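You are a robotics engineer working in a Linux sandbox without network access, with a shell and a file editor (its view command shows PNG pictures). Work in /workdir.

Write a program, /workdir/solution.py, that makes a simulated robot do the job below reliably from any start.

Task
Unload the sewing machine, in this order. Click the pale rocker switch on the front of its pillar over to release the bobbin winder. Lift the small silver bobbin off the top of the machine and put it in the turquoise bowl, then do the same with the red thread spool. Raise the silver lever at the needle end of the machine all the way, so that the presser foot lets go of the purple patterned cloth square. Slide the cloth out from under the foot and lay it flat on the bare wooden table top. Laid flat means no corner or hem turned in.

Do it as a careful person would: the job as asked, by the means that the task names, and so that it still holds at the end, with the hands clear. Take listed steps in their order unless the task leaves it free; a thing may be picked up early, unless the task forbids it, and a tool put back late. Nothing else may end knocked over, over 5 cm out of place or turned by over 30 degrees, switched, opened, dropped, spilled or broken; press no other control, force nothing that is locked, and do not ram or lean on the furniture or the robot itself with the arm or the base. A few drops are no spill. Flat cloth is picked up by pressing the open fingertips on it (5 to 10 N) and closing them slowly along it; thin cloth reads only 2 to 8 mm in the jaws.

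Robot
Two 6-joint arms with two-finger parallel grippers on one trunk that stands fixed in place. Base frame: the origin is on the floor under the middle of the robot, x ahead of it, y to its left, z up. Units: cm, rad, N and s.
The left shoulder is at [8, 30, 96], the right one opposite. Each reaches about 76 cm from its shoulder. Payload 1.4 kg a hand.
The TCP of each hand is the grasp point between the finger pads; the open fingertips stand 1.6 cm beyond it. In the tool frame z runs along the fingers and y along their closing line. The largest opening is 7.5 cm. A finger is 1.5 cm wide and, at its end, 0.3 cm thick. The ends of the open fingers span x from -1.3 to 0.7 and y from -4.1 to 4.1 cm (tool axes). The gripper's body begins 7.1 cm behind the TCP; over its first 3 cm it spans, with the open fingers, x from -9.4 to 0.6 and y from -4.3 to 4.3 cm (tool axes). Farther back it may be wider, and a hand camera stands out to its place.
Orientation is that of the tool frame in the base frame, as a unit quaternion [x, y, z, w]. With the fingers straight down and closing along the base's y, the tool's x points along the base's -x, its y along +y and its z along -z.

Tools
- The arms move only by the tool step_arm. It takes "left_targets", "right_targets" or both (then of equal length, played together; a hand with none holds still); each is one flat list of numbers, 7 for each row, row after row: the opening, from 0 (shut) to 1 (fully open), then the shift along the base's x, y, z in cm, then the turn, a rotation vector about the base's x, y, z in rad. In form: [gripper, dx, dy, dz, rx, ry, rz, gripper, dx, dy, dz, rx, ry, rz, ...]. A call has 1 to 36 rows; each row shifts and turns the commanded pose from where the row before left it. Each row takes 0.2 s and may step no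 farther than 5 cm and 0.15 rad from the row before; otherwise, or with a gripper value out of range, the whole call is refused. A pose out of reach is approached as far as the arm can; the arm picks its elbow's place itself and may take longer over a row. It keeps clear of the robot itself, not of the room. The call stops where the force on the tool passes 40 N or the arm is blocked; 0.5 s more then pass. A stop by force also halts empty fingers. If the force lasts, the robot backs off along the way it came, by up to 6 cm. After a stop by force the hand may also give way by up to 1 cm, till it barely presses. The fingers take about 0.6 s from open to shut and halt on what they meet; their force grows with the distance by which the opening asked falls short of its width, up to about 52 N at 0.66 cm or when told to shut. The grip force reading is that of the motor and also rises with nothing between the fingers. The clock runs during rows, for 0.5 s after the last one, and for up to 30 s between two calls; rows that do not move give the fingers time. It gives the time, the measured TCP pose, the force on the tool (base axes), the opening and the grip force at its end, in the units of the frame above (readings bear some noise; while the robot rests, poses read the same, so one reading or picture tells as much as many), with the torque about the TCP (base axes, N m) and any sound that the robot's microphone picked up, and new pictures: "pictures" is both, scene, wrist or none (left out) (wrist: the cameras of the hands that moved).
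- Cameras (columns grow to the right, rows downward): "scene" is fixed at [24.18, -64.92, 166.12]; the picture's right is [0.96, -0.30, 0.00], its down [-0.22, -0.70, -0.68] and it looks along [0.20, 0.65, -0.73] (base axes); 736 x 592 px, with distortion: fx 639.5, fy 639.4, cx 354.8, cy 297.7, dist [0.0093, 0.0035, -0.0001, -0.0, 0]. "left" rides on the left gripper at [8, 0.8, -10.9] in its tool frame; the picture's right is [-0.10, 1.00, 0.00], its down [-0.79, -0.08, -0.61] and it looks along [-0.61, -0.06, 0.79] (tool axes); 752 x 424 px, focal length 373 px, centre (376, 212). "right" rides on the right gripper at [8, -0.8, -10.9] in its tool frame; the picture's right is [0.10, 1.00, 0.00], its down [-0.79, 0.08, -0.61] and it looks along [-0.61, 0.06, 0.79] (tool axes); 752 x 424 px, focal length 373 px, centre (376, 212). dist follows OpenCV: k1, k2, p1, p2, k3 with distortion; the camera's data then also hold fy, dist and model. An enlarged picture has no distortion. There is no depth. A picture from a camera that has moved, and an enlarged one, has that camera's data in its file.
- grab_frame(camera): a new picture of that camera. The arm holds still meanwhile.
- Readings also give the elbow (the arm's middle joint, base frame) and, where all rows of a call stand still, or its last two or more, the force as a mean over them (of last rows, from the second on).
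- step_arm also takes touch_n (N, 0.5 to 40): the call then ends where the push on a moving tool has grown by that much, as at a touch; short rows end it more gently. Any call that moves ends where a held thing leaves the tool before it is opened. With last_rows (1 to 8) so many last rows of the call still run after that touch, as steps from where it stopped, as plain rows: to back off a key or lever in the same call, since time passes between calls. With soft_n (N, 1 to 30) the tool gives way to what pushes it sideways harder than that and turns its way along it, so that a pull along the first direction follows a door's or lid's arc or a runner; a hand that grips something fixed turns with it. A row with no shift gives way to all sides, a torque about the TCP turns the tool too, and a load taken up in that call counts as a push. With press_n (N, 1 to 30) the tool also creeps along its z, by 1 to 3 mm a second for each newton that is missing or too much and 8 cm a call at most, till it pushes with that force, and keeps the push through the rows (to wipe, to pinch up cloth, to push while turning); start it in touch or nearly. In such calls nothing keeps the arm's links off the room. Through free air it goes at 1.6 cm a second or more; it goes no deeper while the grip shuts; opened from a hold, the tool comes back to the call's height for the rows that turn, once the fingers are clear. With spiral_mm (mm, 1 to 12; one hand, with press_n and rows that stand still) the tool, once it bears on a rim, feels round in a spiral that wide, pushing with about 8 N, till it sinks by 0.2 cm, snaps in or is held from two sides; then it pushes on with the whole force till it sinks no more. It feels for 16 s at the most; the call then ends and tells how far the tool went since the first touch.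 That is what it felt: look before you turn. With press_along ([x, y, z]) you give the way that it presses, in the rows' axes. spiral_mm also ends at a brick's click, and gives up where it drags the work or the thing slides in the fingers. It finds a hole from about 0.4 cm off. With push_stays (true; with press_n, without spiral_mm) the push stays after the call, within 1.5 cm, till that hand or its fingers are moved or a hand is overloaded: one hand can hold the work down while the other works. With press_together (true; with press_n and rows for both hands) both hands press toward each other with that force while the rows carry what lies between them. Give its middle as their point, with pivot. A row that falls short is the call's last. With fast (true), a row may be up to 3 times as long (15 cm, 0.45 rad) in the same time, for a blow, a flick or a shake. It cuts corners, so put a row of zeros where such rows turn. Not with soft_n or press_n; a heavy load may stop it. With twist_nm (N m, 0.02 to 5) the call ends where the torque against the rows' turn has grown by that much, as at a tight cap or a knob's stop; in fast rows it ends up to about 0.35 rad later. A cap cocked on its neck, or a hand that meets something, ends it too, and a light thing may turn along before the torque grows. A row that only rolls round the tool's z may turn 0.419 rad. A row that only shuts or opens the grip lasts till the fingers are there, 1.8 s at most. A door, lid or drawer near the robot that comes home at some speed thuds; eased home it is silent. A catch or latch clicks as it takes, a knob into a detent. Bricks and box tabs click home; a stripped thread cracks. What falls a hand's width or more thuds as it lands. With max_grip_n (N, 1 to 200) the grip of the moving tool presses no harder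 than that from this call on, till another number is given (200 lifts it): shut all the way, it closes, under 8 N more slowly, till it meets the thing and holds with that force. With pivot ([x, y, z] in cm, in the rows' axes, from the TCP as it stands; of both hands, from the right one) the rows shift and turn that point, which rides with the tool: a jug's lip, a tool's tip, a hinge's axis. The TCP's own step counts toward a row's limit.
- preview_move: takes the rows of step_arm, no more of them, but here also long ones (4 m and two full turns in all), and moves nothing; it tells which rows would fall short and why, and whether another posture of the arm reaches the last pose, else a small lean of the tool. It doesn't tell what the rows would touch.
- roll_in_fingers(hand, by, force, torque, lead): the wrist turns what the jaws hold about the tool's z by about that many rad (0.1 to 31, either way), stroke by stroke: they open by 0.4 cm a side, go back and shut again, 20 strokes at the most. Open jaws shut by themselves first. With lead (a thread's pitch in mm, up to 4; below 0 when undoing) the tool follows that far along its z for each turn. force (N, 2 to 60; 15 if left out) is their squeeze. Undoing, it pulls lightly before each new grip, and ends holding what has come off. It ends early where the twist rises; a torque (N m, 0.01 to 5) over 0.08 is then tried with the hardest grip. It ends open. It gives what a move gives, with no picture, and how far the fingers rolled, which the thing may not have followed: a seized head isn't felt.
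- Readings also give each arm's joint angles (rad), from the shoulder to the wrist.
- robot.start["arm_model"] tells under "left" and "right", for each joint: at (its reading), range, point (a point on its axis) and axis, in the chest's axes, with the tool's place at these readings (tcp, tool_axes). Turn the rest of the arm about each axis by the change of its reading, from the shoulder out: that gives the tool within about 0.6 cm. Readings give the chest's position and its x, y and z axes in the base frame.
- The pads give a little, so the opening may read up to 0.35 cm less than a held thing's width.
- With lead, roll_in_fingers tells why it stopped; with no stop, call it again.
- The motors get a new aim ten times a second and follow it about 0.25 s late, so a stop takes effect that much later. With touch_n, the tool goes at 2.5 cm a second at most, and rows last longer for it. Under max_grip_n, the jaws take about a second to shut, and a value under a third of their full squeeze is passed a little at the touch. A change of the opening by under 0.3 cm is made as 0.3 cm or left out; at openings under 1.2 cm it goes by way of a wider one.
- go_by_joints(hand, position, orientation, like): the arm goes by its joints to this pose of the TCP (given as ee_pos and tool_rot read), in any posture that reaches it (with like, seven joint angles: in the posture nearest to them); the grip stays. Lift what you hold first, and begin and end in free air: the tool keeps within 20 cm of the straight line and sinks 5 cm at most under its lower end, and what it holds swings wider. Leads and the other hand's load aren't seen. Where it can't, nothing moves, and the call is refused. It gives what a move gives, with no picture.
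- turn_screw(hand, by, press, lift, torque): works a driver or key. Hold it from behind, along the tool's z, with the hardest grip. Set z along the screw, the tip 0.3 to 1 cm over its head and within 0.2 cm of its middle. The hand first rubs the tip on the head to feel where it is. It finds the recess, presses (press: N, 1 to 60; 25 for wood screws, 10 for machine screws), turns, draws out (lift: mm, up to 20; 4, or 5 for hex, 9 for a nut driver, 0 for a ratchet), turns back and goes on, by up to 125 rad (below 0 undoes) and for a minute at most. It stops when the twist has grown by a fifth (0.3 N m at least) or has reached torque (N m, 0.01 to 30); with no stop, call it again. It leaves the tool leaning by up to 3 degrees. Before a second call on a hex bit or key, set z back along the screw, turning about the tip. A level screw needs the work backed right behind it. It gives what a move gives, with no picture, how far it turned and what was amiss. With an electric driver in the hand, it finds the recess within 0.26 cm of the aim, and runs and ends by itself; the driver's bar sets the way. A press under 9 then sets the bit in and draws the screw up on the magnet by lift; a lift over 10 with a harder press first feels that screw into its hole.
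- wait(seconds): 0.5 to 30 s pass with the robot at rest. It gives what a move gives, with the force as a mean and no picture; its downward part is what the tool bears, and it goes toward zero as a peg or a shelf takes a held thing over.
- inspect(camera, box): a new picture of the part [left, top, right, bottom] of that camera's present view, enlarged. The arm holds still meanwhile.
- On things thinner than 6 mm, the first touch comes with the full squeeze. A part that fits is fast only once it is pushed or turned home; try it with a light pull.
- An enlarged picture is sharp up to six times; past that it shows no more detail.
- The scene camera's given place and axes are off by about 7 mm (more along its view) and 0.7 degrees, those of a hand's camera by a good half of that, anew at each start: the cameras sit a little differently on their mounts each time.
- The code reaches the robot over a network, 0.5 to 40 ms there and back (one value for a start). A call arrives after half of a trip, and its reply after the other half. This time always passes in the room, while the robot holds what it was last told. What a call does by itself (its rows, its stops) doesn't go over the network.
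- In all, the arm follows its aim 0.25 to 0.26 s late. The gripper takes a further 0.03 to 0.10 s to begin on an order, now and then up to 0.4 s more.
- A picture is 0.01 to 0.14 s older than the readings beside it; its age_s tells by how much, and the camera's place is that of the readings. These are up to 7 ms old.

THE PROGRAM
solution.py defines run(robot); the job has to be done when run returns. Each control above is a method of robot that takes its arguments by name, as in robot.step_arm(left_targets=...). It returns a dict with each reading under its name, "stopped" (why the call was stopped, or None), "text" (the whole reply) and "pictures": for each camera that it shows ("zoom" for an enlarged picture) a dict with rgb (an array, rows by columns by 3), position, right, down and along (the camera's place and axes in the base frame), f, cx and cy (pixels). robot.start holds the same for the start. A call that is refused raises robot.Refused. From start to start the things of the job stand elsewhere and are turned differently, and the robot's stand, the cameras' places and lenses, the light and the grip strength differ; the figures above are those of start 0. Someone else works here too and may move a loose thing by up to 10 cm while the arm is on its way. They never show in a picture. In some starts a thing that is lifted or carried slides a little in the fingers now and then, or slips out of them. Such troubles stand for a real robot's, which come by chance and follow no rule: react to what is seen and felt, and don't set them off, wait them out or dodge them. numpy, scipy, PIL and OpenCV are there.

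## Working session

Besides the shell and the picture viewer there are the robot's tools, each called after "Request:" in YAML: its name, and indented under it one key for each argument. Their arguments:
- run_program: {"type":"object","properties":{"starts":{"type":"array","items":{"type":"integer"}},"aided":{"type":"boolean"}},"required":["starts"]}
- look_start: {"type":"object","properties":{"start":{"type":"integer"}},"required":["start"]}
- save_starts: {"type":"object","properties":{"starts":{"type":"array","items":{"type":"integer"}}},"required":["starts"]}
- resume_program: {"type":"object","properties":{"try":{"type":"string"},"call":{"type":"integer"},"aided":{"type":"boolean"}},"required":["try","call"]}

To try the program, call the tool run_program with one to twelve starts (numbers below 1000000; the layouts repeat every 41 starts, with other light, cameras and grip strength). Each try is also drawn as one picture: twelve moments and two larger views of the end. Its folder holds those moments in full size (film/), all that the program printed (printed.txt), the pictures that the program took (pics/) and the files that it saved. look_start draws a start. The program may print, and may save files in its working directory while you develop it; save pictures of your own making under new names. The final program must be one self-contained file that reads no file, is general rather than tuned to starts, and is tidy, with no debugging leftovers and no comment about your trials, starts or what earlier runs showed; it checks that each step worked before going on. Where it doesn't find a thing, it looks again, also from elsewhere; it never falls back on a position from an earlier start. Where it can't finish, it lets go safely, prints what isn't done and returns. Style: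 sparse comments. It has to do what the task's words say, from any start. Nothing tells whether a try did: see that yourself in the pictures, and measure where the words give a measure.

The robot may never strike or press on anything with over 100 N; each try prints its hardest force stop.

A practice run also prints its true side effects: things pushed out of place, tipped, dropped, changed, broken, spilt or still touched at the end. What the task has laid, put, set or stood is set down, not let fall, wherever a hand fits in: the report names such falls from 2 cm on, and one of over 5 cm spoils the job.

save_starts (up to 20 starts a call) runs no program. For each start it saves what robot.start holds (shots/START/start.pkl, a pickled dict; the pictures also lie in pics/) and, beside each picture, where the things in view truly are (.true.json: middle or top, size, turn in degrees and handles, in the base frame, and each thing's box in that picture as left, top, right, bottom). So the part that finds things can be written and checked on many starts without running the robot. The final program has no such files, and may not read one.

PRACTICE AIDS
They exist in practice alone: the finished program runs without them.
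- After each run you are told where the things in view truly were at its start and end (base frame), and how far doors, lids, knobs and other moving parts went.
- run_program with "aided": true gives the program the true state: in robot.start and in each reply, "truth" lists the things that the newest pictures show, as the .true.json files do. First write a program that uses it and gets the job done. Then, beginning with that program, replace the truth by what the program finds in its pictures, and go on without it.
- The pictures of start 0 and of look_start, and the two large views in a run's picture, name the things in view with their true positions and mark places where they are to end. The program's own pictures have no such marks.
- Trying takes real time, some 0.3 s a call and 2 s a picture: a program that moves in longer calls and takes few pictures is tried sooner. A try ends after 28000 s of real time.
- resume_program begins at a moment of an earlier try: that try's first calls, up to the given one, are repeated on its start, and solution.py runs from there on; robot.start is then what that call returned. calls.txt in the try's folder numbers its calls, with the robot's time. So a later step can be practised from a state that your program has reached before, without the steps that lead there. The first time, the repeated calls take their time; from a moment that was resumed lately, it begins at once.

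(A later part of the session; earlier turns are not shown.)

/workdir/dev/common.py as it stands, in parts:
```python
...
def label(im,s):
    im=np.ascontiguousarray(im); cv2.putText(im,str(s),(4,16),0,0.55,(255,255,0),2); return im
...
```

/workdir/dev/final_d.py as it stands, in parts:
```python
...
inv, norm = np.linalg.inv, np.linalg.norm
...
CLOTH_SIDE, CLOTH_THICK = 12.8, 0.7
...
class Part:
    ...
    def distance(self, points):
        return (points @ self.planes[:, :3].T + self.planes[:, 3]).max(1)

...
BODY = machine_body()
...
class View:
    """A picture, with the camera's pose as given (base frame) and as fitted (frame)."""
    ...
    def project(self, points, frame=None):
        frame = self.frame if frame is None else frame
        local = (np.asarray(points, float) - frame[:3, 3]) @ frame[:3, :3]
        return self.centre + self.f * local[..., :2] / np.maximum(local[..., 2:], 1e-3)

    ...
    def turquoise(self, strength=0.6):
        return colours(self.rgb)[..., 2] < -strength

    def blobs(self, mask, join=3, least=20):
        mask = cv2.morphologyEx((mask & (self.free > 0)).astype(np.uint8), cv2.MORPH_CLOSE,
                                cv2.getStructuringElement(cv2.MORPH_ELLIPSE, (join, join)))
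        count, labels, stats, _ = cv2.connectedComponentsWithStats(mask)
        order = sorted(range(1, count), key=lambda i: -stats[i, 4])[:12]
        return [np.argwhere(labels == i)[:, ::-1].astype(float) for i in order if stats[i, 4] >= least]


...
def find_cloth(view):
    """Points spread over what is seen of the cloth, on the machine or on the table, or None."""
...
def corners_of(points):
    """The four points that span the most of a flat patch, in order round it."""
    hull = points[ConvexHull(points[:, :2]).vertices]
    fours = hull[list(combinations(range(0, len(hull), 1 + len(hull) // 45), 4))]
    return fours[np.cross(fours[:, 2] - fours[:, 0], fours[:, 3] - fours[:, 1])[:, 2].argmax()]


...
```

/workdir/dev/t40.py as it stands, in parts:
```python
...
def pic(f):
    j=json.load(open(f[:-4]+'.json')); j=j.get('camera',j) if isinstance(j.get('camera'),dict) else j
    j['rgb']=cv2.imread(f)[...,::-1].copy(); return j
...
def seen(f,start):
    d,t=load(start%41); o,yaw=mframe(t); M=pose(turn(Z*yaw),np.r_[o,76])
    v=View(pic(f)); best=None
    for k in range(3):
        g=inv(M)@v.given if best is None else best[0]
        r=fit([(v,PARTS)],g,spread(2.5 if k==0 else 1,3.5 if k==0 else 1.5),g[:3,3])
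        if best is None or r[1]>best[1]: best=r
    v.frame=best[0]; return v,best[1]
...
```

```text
truly, at the end (base frame, cm): bobbin winder clutch middle [76.9, -22.1, 95.1], turned to 0.0 degrees (shut 0.0, open 16.0); bobbin middle [63.3, -27.8, 77.4], turned -81.0 degrees; turquoise bowl middle [62.7, -29.6, 78.5], turned 156.0 degrees; red thread spool middle [62.9, -30.3, 77.9], turned -81.0 degrees; presser foot lever middle [59.9, 2.6, 92.0], turned to 0.0 degrees (shut 0.0, open 50.0); unsewn pot holder middle [45.2, 7.6, 76.4], its own corners [[37.8, 12.0, 76.9], [40.6, 0.1, 76.3], [52.7, 3.0, 76.3], [49.6, 15.1, 76.3]], 100% lying open; mending table top [47.4, 14.8, 76.0], turned -45.0 degrees; iron plug middle [41.6, 60.0, 99.0], turned -45.0 degrees; iron cord middle [39.4, 52.8, 80.9]; iron heat dial middle [52.0, 28.6, 83.9], turned to 0.0 degrees (shut 0.0, open 270.0); creased tea towel middle [8.7, 40.8, 77.5], its own corners [[-13.3, 44.4, 77.5], [10.4, 20.7, 77.5], [28.8, 36.6, 77.5], [5.0, 60.4, 77.5]], 100% lying open; table ironing board middle [8.5, 41.0, 76.7], turned -45.0 degrees; iron middle [50.9, 29.7, 83.6], turned -45.0 degrees
truly, parts that move: bobbin winder clutch turns from 0 (shut) to 16 (open) degrees: 16 at the start, -0 to 16 on the way, 0 at the end; iron heat dial turns from 0 (shut) to 270 (open) degrees: 0 at the start, 0 to 0 on the way, 0 at the end; thread tension knob turns from 0 (shut) to 240 (open) degrees: 0 at the start, 0 to 0 on the way, 0 at the end; presser foot slides from 0 (shut) to 12 (open) mm: 12 at the start, 0 to 12 on the way, 0 at the end; stitch length knob turns from 0 (shut) to 180 (open) degrees: 0 at the start, 0 to 0 on the way, 0 at the end; sewing machine flywheel turns from 0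 (shut) to 360 (open) degrees: -0 at the start, -0 to -0 on the way, 0 at the end; sewing machine crank turns from 0 (shut) to 360 (open) degrees: -0 at the start, -0 to -0 on the way, 0 at the end; presser foot lever turns from 0 (shut) to 50 (open) degrees: 50 at the start, -0 to 50 on the way, 0 at the end

start 743621: the program ran to its end; ended at 189 s after 125 calls; force stops 0; side effects: none; picture: runs/079_start743621/film.png
truly, at the start (base frame, cm): bobbin winder clutch middle [62.8, -15.0, 95.0], turned to 16.0 degrees (shut 0.0, open 16.0); bobbin middle [66.8, -13.1, 101.2], turned -135.0 degrees; turquoise bowl middle [49.3, -24.8, 78.5], turned -119.0 degrees; red thread spool middle [61.5, -7.8, 102.4], turned -135.0 degrees; presser foot lever middle [46.3, 9.1, 90.3], turned to 50.0 degrees (shut 0.0, open 50.0); unsewn pot holder middle [48.2, 3.2, 81.8], its own corners [[38.8, 3.6, 81.9], [47.7, -5.6, 81.8], [57.2, 2.8, 81.8], [48.4, 12.0, 81.8]], 100% lying open; mending table top [33.2, 21.9, 76.0], turned -45.0 degrees; iron heat dial middle [37.8, 35.7, 83.9], turned to 0.0 degrees (shut 0.0, open 270.0); iron middle [36.8, 36.8, 83.6], turned -45.0 degrees; blue thread spool middle [63.6, -35.4, 78.2], turned -135.0 degrees; stitch length knob middle [62.4, -15.4, 89.0], turned to 0.0 degrees (shut 0.0, open 180.0); iron cord middle [25.3, 59.9, 80.9]; presser foot middle [49.2, 5.4, 83.7], slid to 1.2 (shut 0.0, open 1.2); thread tension knob middle [45.7, 2.6, 94.5], turned to 0.0 degrees (shut 0.0, open 240.0); sewing machine middle [58.0, -4.2, 88.7], turned -45.0 degrees; sewing machine flywheel middle [70.4, -16.6, 96.5], turned to -0.0 degrees (shut 0.0, open 360.0)
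truly, at the end (base frame, cm): bobbin winder clutch middle [62.8, -15.0, 95.1], turned to 0.0 degrees (shut 0.0, open 16.0); bobbin middle [51.3, -24.4, 77.4], turned -78.0 degrees; turquoise bowl middle [49.4, -24.7, 78.5], turned -118.0 degrees; red thread spool middle [49.0, -25.1, 78.8], turned -124.0 degrees; presser foot lever middle [45.8, 9.7, 92.0], turned to 0.0 degrees (shut 0.0, open 50.0); unsewn pot holder middle [30.4, 14.2, 76.4], its own corners [[23.3, 19.3, 76.6], [25.4, 6.9, 76.3], [37.7, 9.3, 76.4], [35.3, 21.3, 76.3]], 100% lying open; mending table top [33.2, 21.9, 76.0], turned -45.0 degrees; iron heat dial middle [37.8, 35.7, 83.9], turned to 0.0 degrees (shut 0.0, open 270.0); iron middle [36.8, 36.8, 83.6], turned -45.0 degrees; iron cord middle [25.3, 59.9, 80.9]; thread tension knob middle [45.7, 2.6, 94.5], turned to 0.0 degrees (shut 0.0, open 240.0); presser foot middle [49.2, 5.4, 84.9], slid to 0.0 (shut 0.0, open 1.2)
truly, parts that move: bobbin winder clutch turns from 0 (shut) to 16 (open) degrees: 16 at the start, -0 to 16 on the way, 0 at the end; presser foot lever turns from 0 (shut) to 50 (open) degrees: 50 at the start, -0 to 50 on the way, 0 at the end; iron heat dial turns from 0 (shut) to 270 (open) degrees: 0 at the start, 0 to 0 on the way, 0 at the end; stitch length knob turns from 0 (shut) to 180 (open) degrees: 0 at the start, 0 to 0 on the way, 0 at the end; presser foot slides from 0 (shut) to 12 (open) mm: 12 at the start, -0 to 12 on the way, 0 at the end; thread tension knob turns from 0 (shut) to 240 (open) degrees: 0 at the start, 0 to 0 on the way, 0 at the end; sewing machine flywheel turns from 0 (shut) to 360 (open) degrees: -0 at the start, -0 to -0 on the way, 0 at the end; thread drawer slides from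 0 (shut) to 328 (open) mm: 0 at the start, 0 to 0 on the way, 0 at the end

start 870932: the program ran to its end; ended at 183 s after 126 calls; force stops 0; side effects: none; picture: runs/079_start870932/film.png
truly, at the start (base frame, cm): bobbin winder clutch middle [69.9, -7.9, 95.0], turned to 16.0 degrees (shut 0.0, open 16.0); bobbin middle [73.9, -6.0, 101.2], turned -135.0 degrees; turquoise bowl middle [56.1, -14.8, 78.5], turned 136.0 degrees; red thread spool middle [68.6, -0.7, 102.4], turned -135.0 degrees; presser foot lever middle [53.4, 16.2, 90.3], turned to 50.0 degrees (shut 0.0, open 50.0); unsewn pot holder middle [55.2, 10.3, 81.8], its own corners [[45.9, 10.7, 81.9], [54.7, 1.4, 81.8], [64.3, 9.9, 81.8], [55.5, 19.1, 81.8]], 100% lying open; mending table top [40.3, 29.0, 76.0], turned -45.0 degrees; iron heat dial middle [44.9, 42.8, 83.9], turned to 0.0 degrees (shut 0.0, open 270.0); iron middle [43.8, 43.8, 83.6], turned -45.0 degrees; presser foot middle [56.3, 12.5, 83.7], slid to 1.2 (shut 0.0, open 1.2); thread tension knob middle [52.8, 9.7, 94.5], turned to 0.0 degrees (shut 0.0, open 240.0); blue thread spool middle [70.7, -28.3, 78.2], turned -135.0 degrees; stitch length knob middle [69.4, -8.3, 89.0], turned to 0.0 degrees (shut 0.0, open 180.0); sewing machine middle [65.1, 2.8, 88.7], turned -45.0 degrees; iron cord middle [32.4, 66.9, 80.9]; thread drawer middle [69.6, -16.7, 62.8], slid to 0.0 (shut 0.0, open 32.8)
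truly, at the end (base frame, cm): bobbin winder clutch middle [69.9, -7.9, 95.1], turned to 0.0 degrees (shut 0.0, open 16.0); bobbin middle [58.2, -14.4, 77.4], turned -68.0 degrees; turquoise bowl middle [56.3, -14.8, 78.5], turned 135.0 degrees; red thread spool middle [56.0, -15.3, 78.8], turned -112.0 degrees; presser foot lever middle [52.8, 16.8, 92.0], turned to 0.0 degrees (shut 0.0, open 50.0); unsewn pot holder middle [38.3, 22.3, 76.4], its own corners [[31.0, 27.4, 76.7], [33.1, 15.2, 76.3], [45.5, 17.0, 76.3], [43.3, 29.4, 76.3]], 100% lying open; mending table top [40.3, 29.0, 76.0], turned -45.0 degrees; iron heat dial middle [44.9, 42.8, 83.9], turned to 0.0 degrees (shut 0.0, open 270.0); iron middle [43.8, 43.8, 83.6], turned -45.0 degrees; thread tension knob middle [52.8, 9.7, 94.5], turned to 0.0 degrees (shut 0.0, open 240.0); iron plug middle [34.5, 74.1, 99.0], turned -45.0 degrees; iron cord middle [32.4, 66.9, 80.9]; presser foot middle [56.3, 12.5, 84.9], slid to 0.0 (shut 0.0, open 1.2); creased tea towel middle [1.6, 54.9, 77.5], its own corners [[-20.4, 58.5, 77.5], [3.3, 34.8, 77.5], [21.7, 50.7, 77.5], [-2.0, 74.5, 77.5]], 100% lying open; table ironing board middle [1.4, 55.2, 76.7], turned -45.0 degrees
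truly, parts that move: bobbin winder clutch turns from 0 (shut) to 16 (open) degrees: 16 at the start, -0 to 16 on the way, 0 at the end; presser foot lever turns from 0 (shut) to 50 (open) degrees: 50 at the start, -0 to 50 on the way, 0 at the end; iron heat dial turns from 0 (shut) to 270 (open) degrees: 0 at the start, 0 to 0 on the way, 0 at the end; presser foot slides from 0 (shut) to 12 (open) mm: 12 at the start, 0 to 12 on the way, 0 at the end; thread tension knob turns from 0 (shut) to 240 (open) degrees: 0 at the start, 0 to 0 on the way, 0 at the end; stitch length knob turns from 0 (shut) to 180 (open) degrees: 0 at the start, 0 to 0 on the way, 0 at the end; thread drawer slides from 0 (shut) to 328 (open) mm: 0 at the start, 0 to 0 on the way, 0 at the end; sewing machine flywheel turns from 0 (shut) to 360 (open) degrees: -0 at the start, -0 to -0 on the way, 0 at the end

start 801714: the program ran to its end; ended at 193 s after 126 calls; force stops 0; side effects: none; picture: runs/079_start801714/film.png
truly, at the start (base frame, cm): bobbin winder clutch middle [69.9, -15.0, 95.0], turned to 16.0 degrees (shut 0.0, open 16.0); bobbin middle [73.9, -13.1, 101.2], turned -135.0 degrees; turquoise bowl middle [60.3, -26.8, 78.5], turned -53.0 degrees; red thread spool middle [68.6, -7.8, 102.4], turned -135.0 degrees; presser foot lever middle [53.4, 9.1, 90.3], turned to 50.0 degrees (shut 0.0, open 50.0); unsewn pot holder middle [55.2, 3.2, 81.8], its own corners [[45.9, 3.6, 81.9], [54.7, -5.6, 81.8], [64.3, 2.8, 81.8], [55.5, 12.0, 81.8]], 100% lying open; mending table top [40.3, 21.9, 76.0], turned -45.0 degrees; iron heat dial middle [44.9, 35.7, 83.9], turned to 0.0 degrees (shut 0.0, open 270.0); iron middle [43.8, 36.8, 83.6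], turned -45.0 degrees; presser foot middle [56.3, 5.4, 83.7], slid to 1.2 (shut 0.0, open 1.2); thread tension knob middle [52.8, 2.6, 94.5], turned to 0.0 degrees (shut 0.0, open 240.0); iron cord middle [32.4, 59.9, 80.9]; stitch length knob middle [69.4, -15.4, 89.0], turned to 0.0 degrees (shut 0.0, open 180.0); blue thread spool middle [70.7, -35.4, 78.2], turned -135.0 degrees; sewing machine middle [65.1, -4.2, 88.7], turned -45.0 degrees; thread drawer middle [69.6, -23.8, 62.8], slid to 0.0 (shut 0.0, open 32.8)
truly, at the end (base frame, cm): bobbin winder clutch middle [69.9, -15.0, 95.1], turned to 0.0 degrees (shut 0.0, open 16.0); bobbin middle [61.1, -25.4, 77.0], turned 170.0 degrees; turquoise bowl middle [60.5, -26.9, 78.5], turned -56.0 degrees; red thread spool middle [60.4, -27.6, 77.9], turned -97.0 degrees; presser foot lever middle [52.8, 9.7, 92.0], turned to 0.0 degrees (shut 0.0, open 50.0); unsewn pot holder middle [39.0, 15.9, 76.4], its own corners [[31.2, 20.4, 76.6], [34.2, 8.6, 76.3], [46.5, 11.2, 76.3], [43.4, 23.4, 76.3]], 100% lying open; mending table top [40.3, 21.9, 76.0], turned -45.0 degrees; iron heat dial middle [44.9, 35.7, 83.9], turned to 0.0 degrees (shut 0.0, open 270.0); iron middle [43.8, 36.8, 83.6], turned -45.0 degrees; iron cord middle [32.4, 59.9, 80.9]; creased tea towel middle [1.6, 47.9, 77.5], its own corners [[-20.4, 51.4, 77.5], [3.3, 27.7, 77.5], [21.7, 43.7, 77.5], [-2.0, 67.4, 77.5]], 100% lying open; table ironing board middle [1.4, 48.1, 76.7], turned -45.0 degrees; thread tension knob middle [52.8, 2.6, 94.5], turned to 0.0 degrees (shut 0.0, open 240.0)
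truly, parts that move: bobbin winder clutch turns from 0 (shut) to 16 (open) degrees: 16 at the start, -0 to 16 on the way, 0 at the end; presser foot lever turns from 0 (shut) to 50 (open) degrees: 50 at the start, -0 to 50 on the way, 0 at the end; iron heat dial turns from 0 (shut) to 270 (open) degrees: 0 at the start, 0 to 0 on the way, 0 at the end; presser foot slides from 0 (shut) to 12 (open) mm: 12 at the start, 0 to 12 on the way, 0 at the end; thread tension knob turns from 0 (shut) to 240 (open) degrees: 0 at the start, 0 to 0 on the way, 0 at the end; stitch length knob turns from 0 (shut) to 180 (open) degrees: 0 at the start, 0 to 0 on the way, 0 at the end; thread drawer slides from 0 (shut) to 328 (open) mm: 0 at the start, 0 to 0 on the way, 0 at the end; sewing machine flywheel turns from 0 (shut) to 360 (open) degrees: -0 at the start, -0 to -0 on the way, 0 at the end

start 402236: the program ran to its end; ended at 189 s after 133 calls; force stops 0; side effects: none; picture: runs/079_start402236/film.png
truly, at the start (base frame, cm): bobbin winder clutch middle [76.9, -22.1, 95.0], turned to 16.0 degrees (shut 0.0, open 16.0); bobbin middle [81.0, -20.2, 101.2], turned -135.0 degrees; turquoise bowl middle [61.8, -31.3, 78.5], turned 55.0 degrees; red thread spool middle [75.7, -14.8, 102.4], turned -135.0 degrees; presser foot lever middle [60.4, 2.1, 90.3], turned to 50.0 degrees (shut 0.0, open 50.0); unsewn pot holder middle [62.3, -3.8, 81.8], its own corners [[52.9, -3.5, 81.9], [61.8, -12.7, 81.8], [71.4, -4.3, 81.8], [62.5, 5.0, 81.8]], 100% lying open; mending table top [47.4, 14.8, 76.0], turned -45.0 degrees; iron heat dial middle [52.0, 28.6, 83.9], turned to 0.0 degrees (shut 0.0, open 270.0); iron middle [50.9, 29.7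, 83.6], turned -45.0 degrees; iron cord middle [39.4, 52.8, 80.9]; thread tension knob middle [59.9, -4.5, 94.5], turned to 0.0 degrees (shut 0.0, open 240.0); creased tea towel middle [8.7, 40.8, 77.5], its own corners [[-13.3, 44.4, 77.5], [10.4, 20.7, 77.5], [28.8, 36.6, 77.5], [5.0, 60.4, 77.5]], 100% lying open; table ironing board middle [8.5, 41.0, 76.7], turned -45.0 degrees; presser foot middle [63.4, -1.7, 83.7], slid to 1.2 (shut 0.0, open 1.2); stitch length knob middle [76.5, -22.5, 89.0], turned to 0.0 degrees (shut 0.0, open 180.0); sewing machine middle [72.1, -11.3, 88.7], turned -45.0 degrees
truly, at the end (base frame, cm): bobbin winder clutch middle [76.9, -22.1, 95.1], turned to 0.0 degrees (shut 0.0, open 16.0); bobbin middle [63.6, -30.7, 77.4], turned -111.0 degrees; turquoise bowl middle [61.9, -31.2, 78.5], turned 57.0 degrees; red thread spool middle [61.4, -32.0, 78.0], turned -124.0 degrees; presser foot lever middle [59.9, 2.6, 92.0], turned to 0.0 degrees (shut 0.0, open 50.0); unsewn pot holder middle [45.2, 8.0, 76.4], its own corners [[37.3, 11.9, 76.8], [41.3, 0.1, 76.3], [53.2, 4.2, 76.3], [49.0, 15.8, 76.3]], 100% lying open; mending table top [47.4, 14.8, 76.0], turned -45.0 degrees; iron plug middle [41.6, 60.0, 99.0], turned -45.0 degrees; iron cord middle [39.4, 52.8, 80.9]; iron heat dial middle [52.0, 28.6, 83.9], turned to 0.0 degrees (shut 0.0, open 270.0); creased tea towel middle [8.7, 40.8, 77.5], its own corners [[-13.3, 44.4, 77.5], [10.4, 20.7, 77.5], [28.8, 36.6, 77.5], [5.0, 60.4, 77.5]], 100% lying open; table ironing board middle [8.5, 41.0, 76.7], turned -45.0 degrees; iron middle [50.9, 29.7, 83.6], turned -45.0 degrees
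truly, parts that move: bobbin winder clutch turns from 0 (shut) to 16 (open) degrees: 16 at the start, -0 to 16 on the way, 0 at the end; presser foot lever turns from 0 (shut) to 50 (open) degrees: 50 at the start, -0 to 50 on the way, 0 at the end; iron heat dial turns from 0 (shut) to 270 (open) degrees: 0 at the start, 0 to 0 on the way, 0 at the end; thread tension knob turns from 0 (shut) to 240 (open) degrees: 0 at the start, 0 to 0 on the way, 0 at the end; presser foot slides from 0 (shut) to 12 (open) mm: 12 at the start, 0 to 12 on the way, 0 at the end; stitch length knob turns from 0 (shut) to 180 (open) degrees: 0 at the start, 0 to 0 on the way, 0 at the end; sewing machine flywheel turns from 0 (shut) to 360 (open) degrees: -0 at the start, -0 to -0 on the way, 0 at the end; sewing machine crank turns from 0 (shut) to 360 (open) degrees: -0 at the start, -0 to -0 on the way, 0 at the end

start 200150: the program ran to its end; ended at 190 s after 128 calls; force stops 0; side effects: none; picture: runs/079_start200150/film.png
truly, at the start (base frame, cm): bobbin winder clutch middle [62.8, -15.0, 95.0], turned to 16.0 degrees (shut 0.0, open 16.0); bobbin middle [66.8, -13.1, 101.2], turned -135.0 degrees; turquoise bowl middle [43.6, -18.2, 78.5], turned -100.0 degrees; red thread spool middle [61.5, -7.8, 102.4], turned -135.0 degrees; presser foot lever middle [46.3, 9.1, 90.3], turned to 50.0 degrees (shut 0.0, open 50.0); unsewn pot holder middle [48.2, 3.2, 81.8], its own corners [[38.8, 3.6, 81.9], [47.7, -5.6, 81.8], [57.2, 2.8, 81.8], [48.4, 12.0, 81.8]], 100% lying open; mending table top [33.2, 21.9, 76.0], turned -45.0 degrees; iron heat dial middle [37.8, 35.7, 83.9], turned to 0.0 degrees (shut 0.0, open 270.0); iron middle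 [36.8, 36.8, 83.6], turned -45.0 degrees; blue thread spool middle [63.6, -35.4, 78.2], turned -135.0 degrees; stitch length knob middle [62.4, -15.4, 89.0], turned to 0.0 degrees (shut 0.0, open 180.0); presser foot middle [49.2, 5.4, 83.7], slid to 1.2 (shut 0.0, open 1.2); iron cord middle [25.3, 59.9, 80.9]; thread tension knob middle [45.7, 2.6, 94.5], turned to 0.0 degrees (shut 0.0, open 240.0); sewing machine middle [58.0, -4.2, 88.7], turned -45.0 degrees; sewing machine flywheel middle [70.4, -16.6, 96.5], turned to -0.0 degrees (shut 0.0, open 360.0)
truly, at the end (base frame, cm): bobbin winder clutch middle [62.8, -15.0, 95.1], turned to 0.0 degrees (shut 0.0, open 16.0); bobbin middle [45.6, -17.7, 77.4], turned -74.0 degrees; turquoise bowl middle [43.7, -18.2, 78.5], turned -100.0 degrees; red thread spool middle [43.3, -18.8, 78.8], turned -103.0 degrees; presser foot lever middle [45.8, 9.7, 92.0], turned to 0.0 degrees (shut 0.0, open 50.0); unsewn pot holder middle [31.6, 16.1, 76.4], its own corners [[23.7, 20.4, 76.7], [27.2, 8.6, 76.3], [39.4, 11.6, 76.3], [35.7, 23.8, 76.3]], 100% lying open; mending table top [33.2, 21.9, 76.0], turned -45.0 degrees; iron heat dial middle [37.8, 35.7, 83.9], turned to 0.0 degrees (shut 0.0, open 270.0); iron middle [36.8, 36.8, 83.6], turned -45.0 degrees; iron cord middle [25.3, 59.9, 80.9]; thread tension knob middle [45.7, 2.6, 94.5], turned to 0.0 degrees (shut 0.0, open 240.0); presser foot middle [49.2, 5.4, 84.9], slid to 0.0 (shut 0.0, open 1.2)
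truly, parts that move: bobbin winder clutch turns from 0 (shut) to 16 (open) degrees: 16 at the start, -0 to 16 on the way, 0 at the end; presser foot lever turns from 0 (shut) to 50 (open) degrees: 50 at the start, -0 to 50 on the way, 0 at the end; iron heat dial turns from 0 (shut) to 270 (open) degrees: 0 at the start, 0 to 0 on the way, 0 at the end; stitch length knob turns from 0 (shut) to 180 (open) degrees: 0 at the start, 0 to 0 on the way, 0 at the end; presser foot slides from 0 (shut) to 12 (open) mm: 12 at the start, 0 to 12 on the way, 0 at the end; thread tension knob turns from 0 (shut) to 240 (open) degrees: 0 at the start, 0 to 0 on the way, 0 at the end; sewing machine flywheel turns from 0 (shut) to 360 (open) degrees: -0 at the start, -0 to -0 on the way, -0 at the end; thread drawer slides from 0 (shut) to 328 (open) mm: 0 at the start, 0 to 0 on the way, 0 at the end

start 507231: the program ran to its end; ended at 193 s after 133 calls; force stops 0; side effects: none; picture: runs/079_start507231/film.png
truly, at the start (base frame, cm): bobbin winder clutch middle [69.9, -15.0, 95.0], turned to 16.0 degrees (shut 0.0, open 16.0); bobbin middle [73.9, -13.1, 101.2], turned -135.0 degrees; turquoise bowl middle [57.1, -23.5, 78.5], turned -48.0 degrees; red thread spool middle [68.6, -7.8, 102.4], turned -135.0 degrees; presser foot lever middle [53.4, 9.1, 90.3], turned to 50.0 degrees (shut 0.0, open 50.0); unsewn pot holder middle [55.2, 3.2, 81.8], its own corners [[45.9, 3.6, 81.9], [54.7, -5.6, 81.8], [64.3, 2.8, 81.8], [55.5, 12.0, 81.8]], 100% lying open; mending table top [40.3, 21.9, 76.0], turned -45.0 degrees; iron heat dial middle [44.9, 35.7, 83.9], turned to 0.0 degrees (shut 0.0, open 270.0); iron middle [43.8, 36.8, 83.6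], turned -45.0 degrees; presser foot middle [56.3, 5.4, 83.7], slid to 1.2 (shut 0.0, open 1.2); thread tension knob middle [52.8, 2.6, 94.5], turned to 0.0 degrees (shut 0.0, open 240.0); iron cord middle [32.4, 59.9, 80.9]; blue thread spool middle [70.7, -35.4, 78.2], turned -135.0 degrees; stitch length knob middle [69.4, -15.4, 89.0], turned to 0.0 degrees (shut 0.0, open 180.0); sewing machine middle [65.1, -4.2, 88.7], turned -45.0 degrees; thread drawer middle [69.6, -23.8, 62.8], slid to 0.0 (shut 0.0, open 32.8)
truly, at the end (base frame, cm): bobbin winder clutch middle [69.9, -15.0, 95.1], turned to 0.0 degrees (shut 0.0, open 16.0); bobbin middle [59.1, -23.5, 77.4], turned -84.0 degrees; turquoise bowl middle [57.3, -23.7, 78.5], turned -51.0 degrees; red thread spool middle [57.2, -24.4, 78.9], turned -135.0 degrees; presser foot lever middle [52.8, 9.7, 92.0], turned to 0.0 degrees (shut 0.0, open 50.0); unsewn pot holder middle [38.1, 15.5, 76.4], its own corners [[31.1, 21.1, 76.7], [32.5, 8.8, 76.3], [44.9, 9.8, 76.3], [43.5, 22.3, 76.3]], 100% lying open; mending table top [40.3, 21.9, 76.0], turned -45.0 degrees; iron heat dial middle [44.9, 35.7, 83.9], turned to 0.0 degrees (shut 0.0, open 270.0); iron middle [43.8, 36.8, 83.6], turned -45.0 degrees; iron plug middle [34.5, 67.0, 99.0], turned -45.0 degrees; iron cord middle [32.4, 59.9, 80.9]; creased tea towel middle [1.6, 47.9, 77.5], its own corners [[-20.4, 51.4, 77.5], [3.3, 27.7, 77.5], [21.7, 43.7, 77.5], [-2.0, 67.4, 77.5]], 100% lying open; table ironing board middle [1.4, 48.1, 76.7], turned -45.0 degrees; thread tension knob middle [52.8, 2.6, 94.5], turned to 0.0 degrees (shut 0.0, open 240.0)
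truly, parts that move: bobbin winder clutch turns from 0 (shut) to 16 (open) degrees: 16 at the start, 0 to 16 on the way, 0 at the end; presser foot lever turns from 0 (shut) to 50 (open) degrees: 50 at the start, -0 to 50 on the way, 0 at the end; iron heat dial turns from 0 (shut) to 270 (open) degrees: 0 at the start, 0 to 0 on the way, 0 at the end; presser foot slides from 0 (shut) to 12 (open) mm: 12 at the start, 0 to 12 on the way, 0 at the end; thread tension knob turns from 0 (shut) to 240 (open) degrees: 0 at the start, 0 to 0 on the way, 0 at the end; stitch length knob turns from 0 (shut) to 180 (open) degrees: 0 at the start, 0 to 0 on the way, 0 at the end; thread drawer slides from 0 (shut) to 328 (open) mm: 0 at the start, 0 to 0 on the way, 0 at the end; sewing machine flywheel turns from 0 (shut) to 360 (open) degrees: -0 at the start, -0 to -0 on the way, -0 at the end

start 543586: the program ran to its end; ended at 183 s after 125 calls; force stops 0; side effects: none; picture: runs/079_start543586/film.png
truly, at the start (base frame, cm): bobbin winder clutch middle [62.8, -7.9, 95.0], turned to 16.0 degrees (shut 0.0, open 16.0); bobbin middle [66.8, -6.0, 101.2], turned -135.0 degrees; turquoise bowl middle [51.1, -19.8, 78.5], turned 33.0 degrees; red thread spool middle [61.5, -0.7, 102.4], turned -135.0 degrees; presser foot lever middle [46.3, 16.2, 90.3], turned to 50.0 degrees (shut 0.0, open 50.0); unsewn pot holder middle [48.2, 10.3, 81.8], its own corners [[38.8, 10.7, 81.9], [47.7, 1.4, 81.8], [57.2, 9.9, 81.8], [48.4, 19.1, 81.8]], 100% lying open; iron heat dial middle [37.8, 42.8, 83.9], turned to 0.0 degrees (shut 0.0, open 270.0); iron middle [36.8, 43.8, 83.6], turned -45.0 degrees; presser foot middle [49.2, 12.5, 83.7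], slid to 1.2 (shut 0.0, open 1.2); thread tension knob middle [45.7, 9.7, 94.5], turned to 0.0 degrees (shut 0.0, open 240.0); blue thread spool middle [63.6, -28.3, 78.2], turned -135.0 degrees; sewing machine middle [58.0, 2.8, 88.7], turned -45.0 degrees; thread drawer middle [62.5, -16.7, 62.8], slid to 0.0 (shut 0.0, open 32.8); sewing machine flywheel middle [70.4, -9.5, 96.5], turned to -0.0 degrees (shut 0.0, open 360.0); sewing machine crank middle [74.9, -14.1, 91.2], turned to -0.0 degrees (shut 0.0, open 360.0)
truly, at the end (base frame, cm): bobbin winder clutch middle [62.8, -7.9, 95.1], turned to 0.0 degrees (shut 0.0, open 16.0); bobbin middle [53.0, -19.3, 77.4], turned -81.0 degrees; turquoise bowl middle [51.1, -19.8, 78.5], turned 33.0 degrees; red thread spool middle [51.1, -19.9, 78.9], turned -144.0 degrees; presser foot lever middle [45.8, 16.8, 92.0], turned to 0.0 degrees (shut 0.0, open 50.0); unsewn pot holder middle [30.9, 22.4, 76.4], its own corners [[23.3, 27.3, 76.5], [25.9, 15.1, 76.3], [38.2, 17.3, 76.3], [35.6, 29.7, 76.3]], 100% lying open; mending table top [33.2, 29.0, 76.0], turned -45.0 degrees; iron heat dial middle [37.8, 42.8, 83.9], turned to 0.0 degrees (shut 0.0, open 270.0); iron middle [36.8, 43.8, 83.6], turned -45.0 degrees; thread tension knob middle [45.7, 9.7, 94.5], turned to 0.0 degrees (shut 0.0, open 240.0); presser foot middle [49.2, 12.5, 84.9], slid to 0.0 (shut 0.0, open 1.2); iron cord middle [25.3, 66.9, 80.9]
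truly, parts that move: bobbin winder clutch turns from 0 (shut) to 16 (open) degrees: 16 at the start, -0 to 16 on the way, 0 at the end; presser foot lever turns from 0 (shut) to 50 (open) degrees: 50 at the start, -0 to 50 on the way, 0 at the end; iron heat dial turns from 0 (shut) to 270 (open) degrees: 0 at the start, 0 to 0 on the way, 0 at the end; presser foot slides from 0 (shut) to 12 (open) mm: 12 at the start, -0 to 12 on the way, 0 at the end; thread tension knob turns from 0 (shut) to 240 (open) degrees: 0 at the start, 0 to 0 on the way, 0 at the end; thread drawer slides from 0 (shut) to 328 (open) mm: 0 at the start, 0 to 0 on the way, 0 at the end; sewing machine flywheel turns from 0 (shut) to 360 (open) degrees: -0 at the start, -0 to -0 on the way, 0 at the end; sewing machine crank turns from 0 (shut) to 360 (open) degrees: -0 at the start, -0 to -0 on the way, 0 at the end

start 293279: the program ran to its end; ended at 191 s after 134 calls; force stops 0; side effects: none; picture: runs/079_start293279/film.png
truly, at the start (base frame, cm): bobbin winder clutch middle [69.9, -7.9, 95.0], turned to 16.0 degrees (shut 0.0, open 16.0); bobbin middle [73.9, -6.0, 101.2], turned -135.0 degrees; turquoise bowl middle [47.4, -9.5, 78.5], turned 124.0 degrees; red thread spool middle [68.6, -0.7, 102.4], turned -135.0 degrees; presser foot lever middle [53.4, 16.2, 90.3], turned to 50.0 degrees (shut 0.0, open 50.0); unsewn pot holder middle [55.2, 10.3, 81.8], its own corners [[45.9, 10.7, 81.9], [54.7, 1.4, 81.8], [64.3, 9.9, 81.8], [55.5, 19.1, 81.8]], 100% lying open; mending table top [40.3, 29.0, 76.0], turned -45.0 degrees; iron heat dial middle [44.9, 42.8, 83.9], turned to 0.0 degrees (shut 0.0, open 270.0); iron middle [43.8, 43.8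, 83.6], turned -45.0 degrees; presser foot middle [56.3, 12.5, 83.7], slid to 1.2 (shut 0.0, open 1.2); thread tension knob middle [52.8, 9.7, 94.5], turned to 0.0 degrees (shut 0.0, open 240.0); blue thread spool middle [70.7, -28.3, 78.2], turned -135.0 degrees; stitch length knob middle [69.4, -8.3, 89.0], turned to 0.0 degrees (shut 0.0, open 180.0); iron cord middle [32.4, 66.9, 80.9]; sewing machine middle [65.1, 2.8, 88.7], turned -45.0 degrees; thread drawer middle [69.6, -16.7, 62.8], slid to 0.0 (shut 0.0, open 32.8)
truly, at the end (base frame, cm): bobbin winder clutch middle [69.9, -7.9, 95.1], turned to 0.0 degrees (shut 0.0, open 16.0); bobbin middle [49.3, -8.3, 77.4], turned -62.0 degrees; turquoise bowl middle [47.6, -9.4, 78.5], turned 126.0 degrees; red thread spool middle [48.4, -10.7, 78.4], turned -85.0 degrees; presser foot lever middle [52.8, 16.8, 92.0], turned to 0.0 degrees (shut 0.0, open 50.0); unsewn pot holder middle [38.7, 22.6, 76.4], its own corners [[31.3, 27.7, 76.9], [33.4, 15.5, 76.3], [45.8, 17.2, 76.3], [43.7, 29.7, 76.3]], 100% lying open; mending table top [40.3, 29.0, 76.0], turned -45.0 degrees; iron heat dial middle [44.9, 42.8, 83.9], turned to 0.0 degrees (shut 0.0, open 270.0); iron middle [43.8, 43.8, 83.6], turned -45.0 degrees; thread tension knob middle [52.8, 9.7, 94.5], turned to 0.0 degrees (shut 0.0, open 240.0); iron plug middle [34.5, 74.1, 99.0], turned -45.0 degrees; iron cord middle [32.4, 66.9, 80.9]; presser foot middle [56.3, 12.5, 84.9], slid to 0.0 (shut 0.0, open 1.2); creased tea towel middle [1.6, 54.9, 77.5], its own corners [[-20.4, 58.5, 77.5], [3.3, 34.8, 77.5], [21.7, 50.7, 77.5], [-2.0, 74.5, 77.5]], 100% lying open; table ironing board middle [1.4, 55.2, 76.7], turned -45.0 degrees
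truly, parts that move: bobbin winder clutch turns from 0 (shut) to 16 (open) degrees: 16 at the start, -0 to 16 on the way, 0 at the end; presser foot lever turns from 0 (shut) to 50 (open) degrees: 50 at the start, -0 to 50 on the way, 0 at the end; iron heat dial turns from 0 (shut) to 270 (open) degrees: 0 at the start, 0 to 0 on the way, 0 at the end; presser foot slides from 0 (shut) to 12 (open) mm: 12 at the start, 0 to 12 on the way, 0 at the end; thread tension knob turns from 0 (shut) to 240 (open) degrees: 0 at the start, 0 to 0 on the way, 0 at the end; stitch length knob turns from 0 (shut) to 180 (open) degrees: 0 at the start, 0 to 0 on the way, 0 at the end; thread drawer slides from 0 (shut) to 328 (open) mm: 0 at the start, 0 to 0 on the way, 0 at the end; sewing machine flywheel turns from 0 (shut) to 360 (open) degrees: -0 at the start, -0 to -0 on the way, -0 at the end
```

```bash
cd /workdir/dev && wc -c ../runs/079_*/printed.txt | tail -1; cat > t61.py <<'E'
from t40 import *
ims=[]
for d in sorted(glob.glob(f'/workdir/runs/{sys.argv[1]}_*')):
    s=int(d.split('start')[1]); f=sorted(glob.glob(d+'/pics/*_left.png'))[-1]
    v,q=seen(f,s); c=find_cloth(v); m=c.mean(0); k=corners_of(c); A=ConvexHull(k[:,:2]).volume
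    print(s,'q%.2f'%q,'quad %.3f bulge %.3f'%(A/CLOTH_SIDE**2,ConvexHull(c[:,:2]).volume/A),norm(k-np.roll(k,1,0),axis=1).round(1),'gap to machine %.1f'%BODY[1].distance(c*[1,1,0]+Z*2).min())
    g=np.stack(np.meshgrid(np.linspace(-11,11,250),np.linspace(11,-11,250),[0.7]),-1).reshape(250,250,3)+m*[1,1,0]
    a=label(cv2.remap(gam(v.raw,0.7),v.project(g).astype(np.float32),None,cv2.INTER_CUBIC),str(s))
    for f in sorted(glob.glob(d+'/pics/*_right.png'))[::-1]:
        w=View(pic(f)); b=w.blobs(w.turquoise(),9,6000)
        if b and w.given[2,2]<-0.15: break
    lo,hi=b[0].min(0),b[0].max(0); c=((lo+hi)/2).astype(int); r=int(max(hi-lo)/2*1.05)
    im=cv2.copyMakeBorder(gam(w.raw,0.75),300,300,300,300,0)[c[1]+300-r:c[1]+300+r,c[0]+300-r:c[0]+300+r]
    ims.append(np.concatenate([a,cv2.resize(im,(250,250),interpolation=cv2.INTER_CUBIC)[::-1,::-1]]))
cv2.imwrite('/workdir/view/a.png',np.concatenate([np.concatenate(ims[i:i+6],1) for i in range(0,len(ims),6)])[...,::-1])
E
python3 t61.py 079
```

```text
0 total
200150 q0.62 quad 0.907 bulge 1.096 [12.2 11.8 12.4 12.4] gap to machine 3.6
293279 q0.60 quad 0.912 bulge 1.100 [12.1 12.1 12.5 12.2] gap to machine 3.0
402236 q0.65 quad 0.903 bulge 1.128 [11.8 12.7 11.8 12.3] gap to machine 3.6
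467034 q0.64 quad 0.924 bulge 1.112 [12.6 12.1 12.5 12. ] gap to machine 3.4
507231 q0.65 quad 0.922 bulge 1.103 [12.6 12.3 12.4 11.9] gap to machine 3.3
543586 q0.58 quad 0.925 bulge 1.101 [12.5 12.3 12.3 12.2] gap to machine 3.4
674024 q0.62 quad 0.910 bulge 1.113 [12.4 11.9 12.6 12. ] gap to machine 3.8
743621 q0.70 quad 0.933 bulge 1.107 [12.1 12.2 12.4 12.8] gap to machine 3.0
789560 q0.60 quad 0.935 bulge 1.121 [12.3 12.5 11.9 12.8] gap to machine 3.2
801714 q0.61 quad 0.931 bulge 1.108 [12.5 11.9 12.7 12.3] gap to machine 3.2
870932 q0.66 quad 0.931 bulge 1.099 [12.6 12.  12.8 12.1] gap to machine 3.0
897177 q0.60 quad 0.912 bulge 1.113 [12.2 11.9 12.6 12.2] gap to machine 3.0
```

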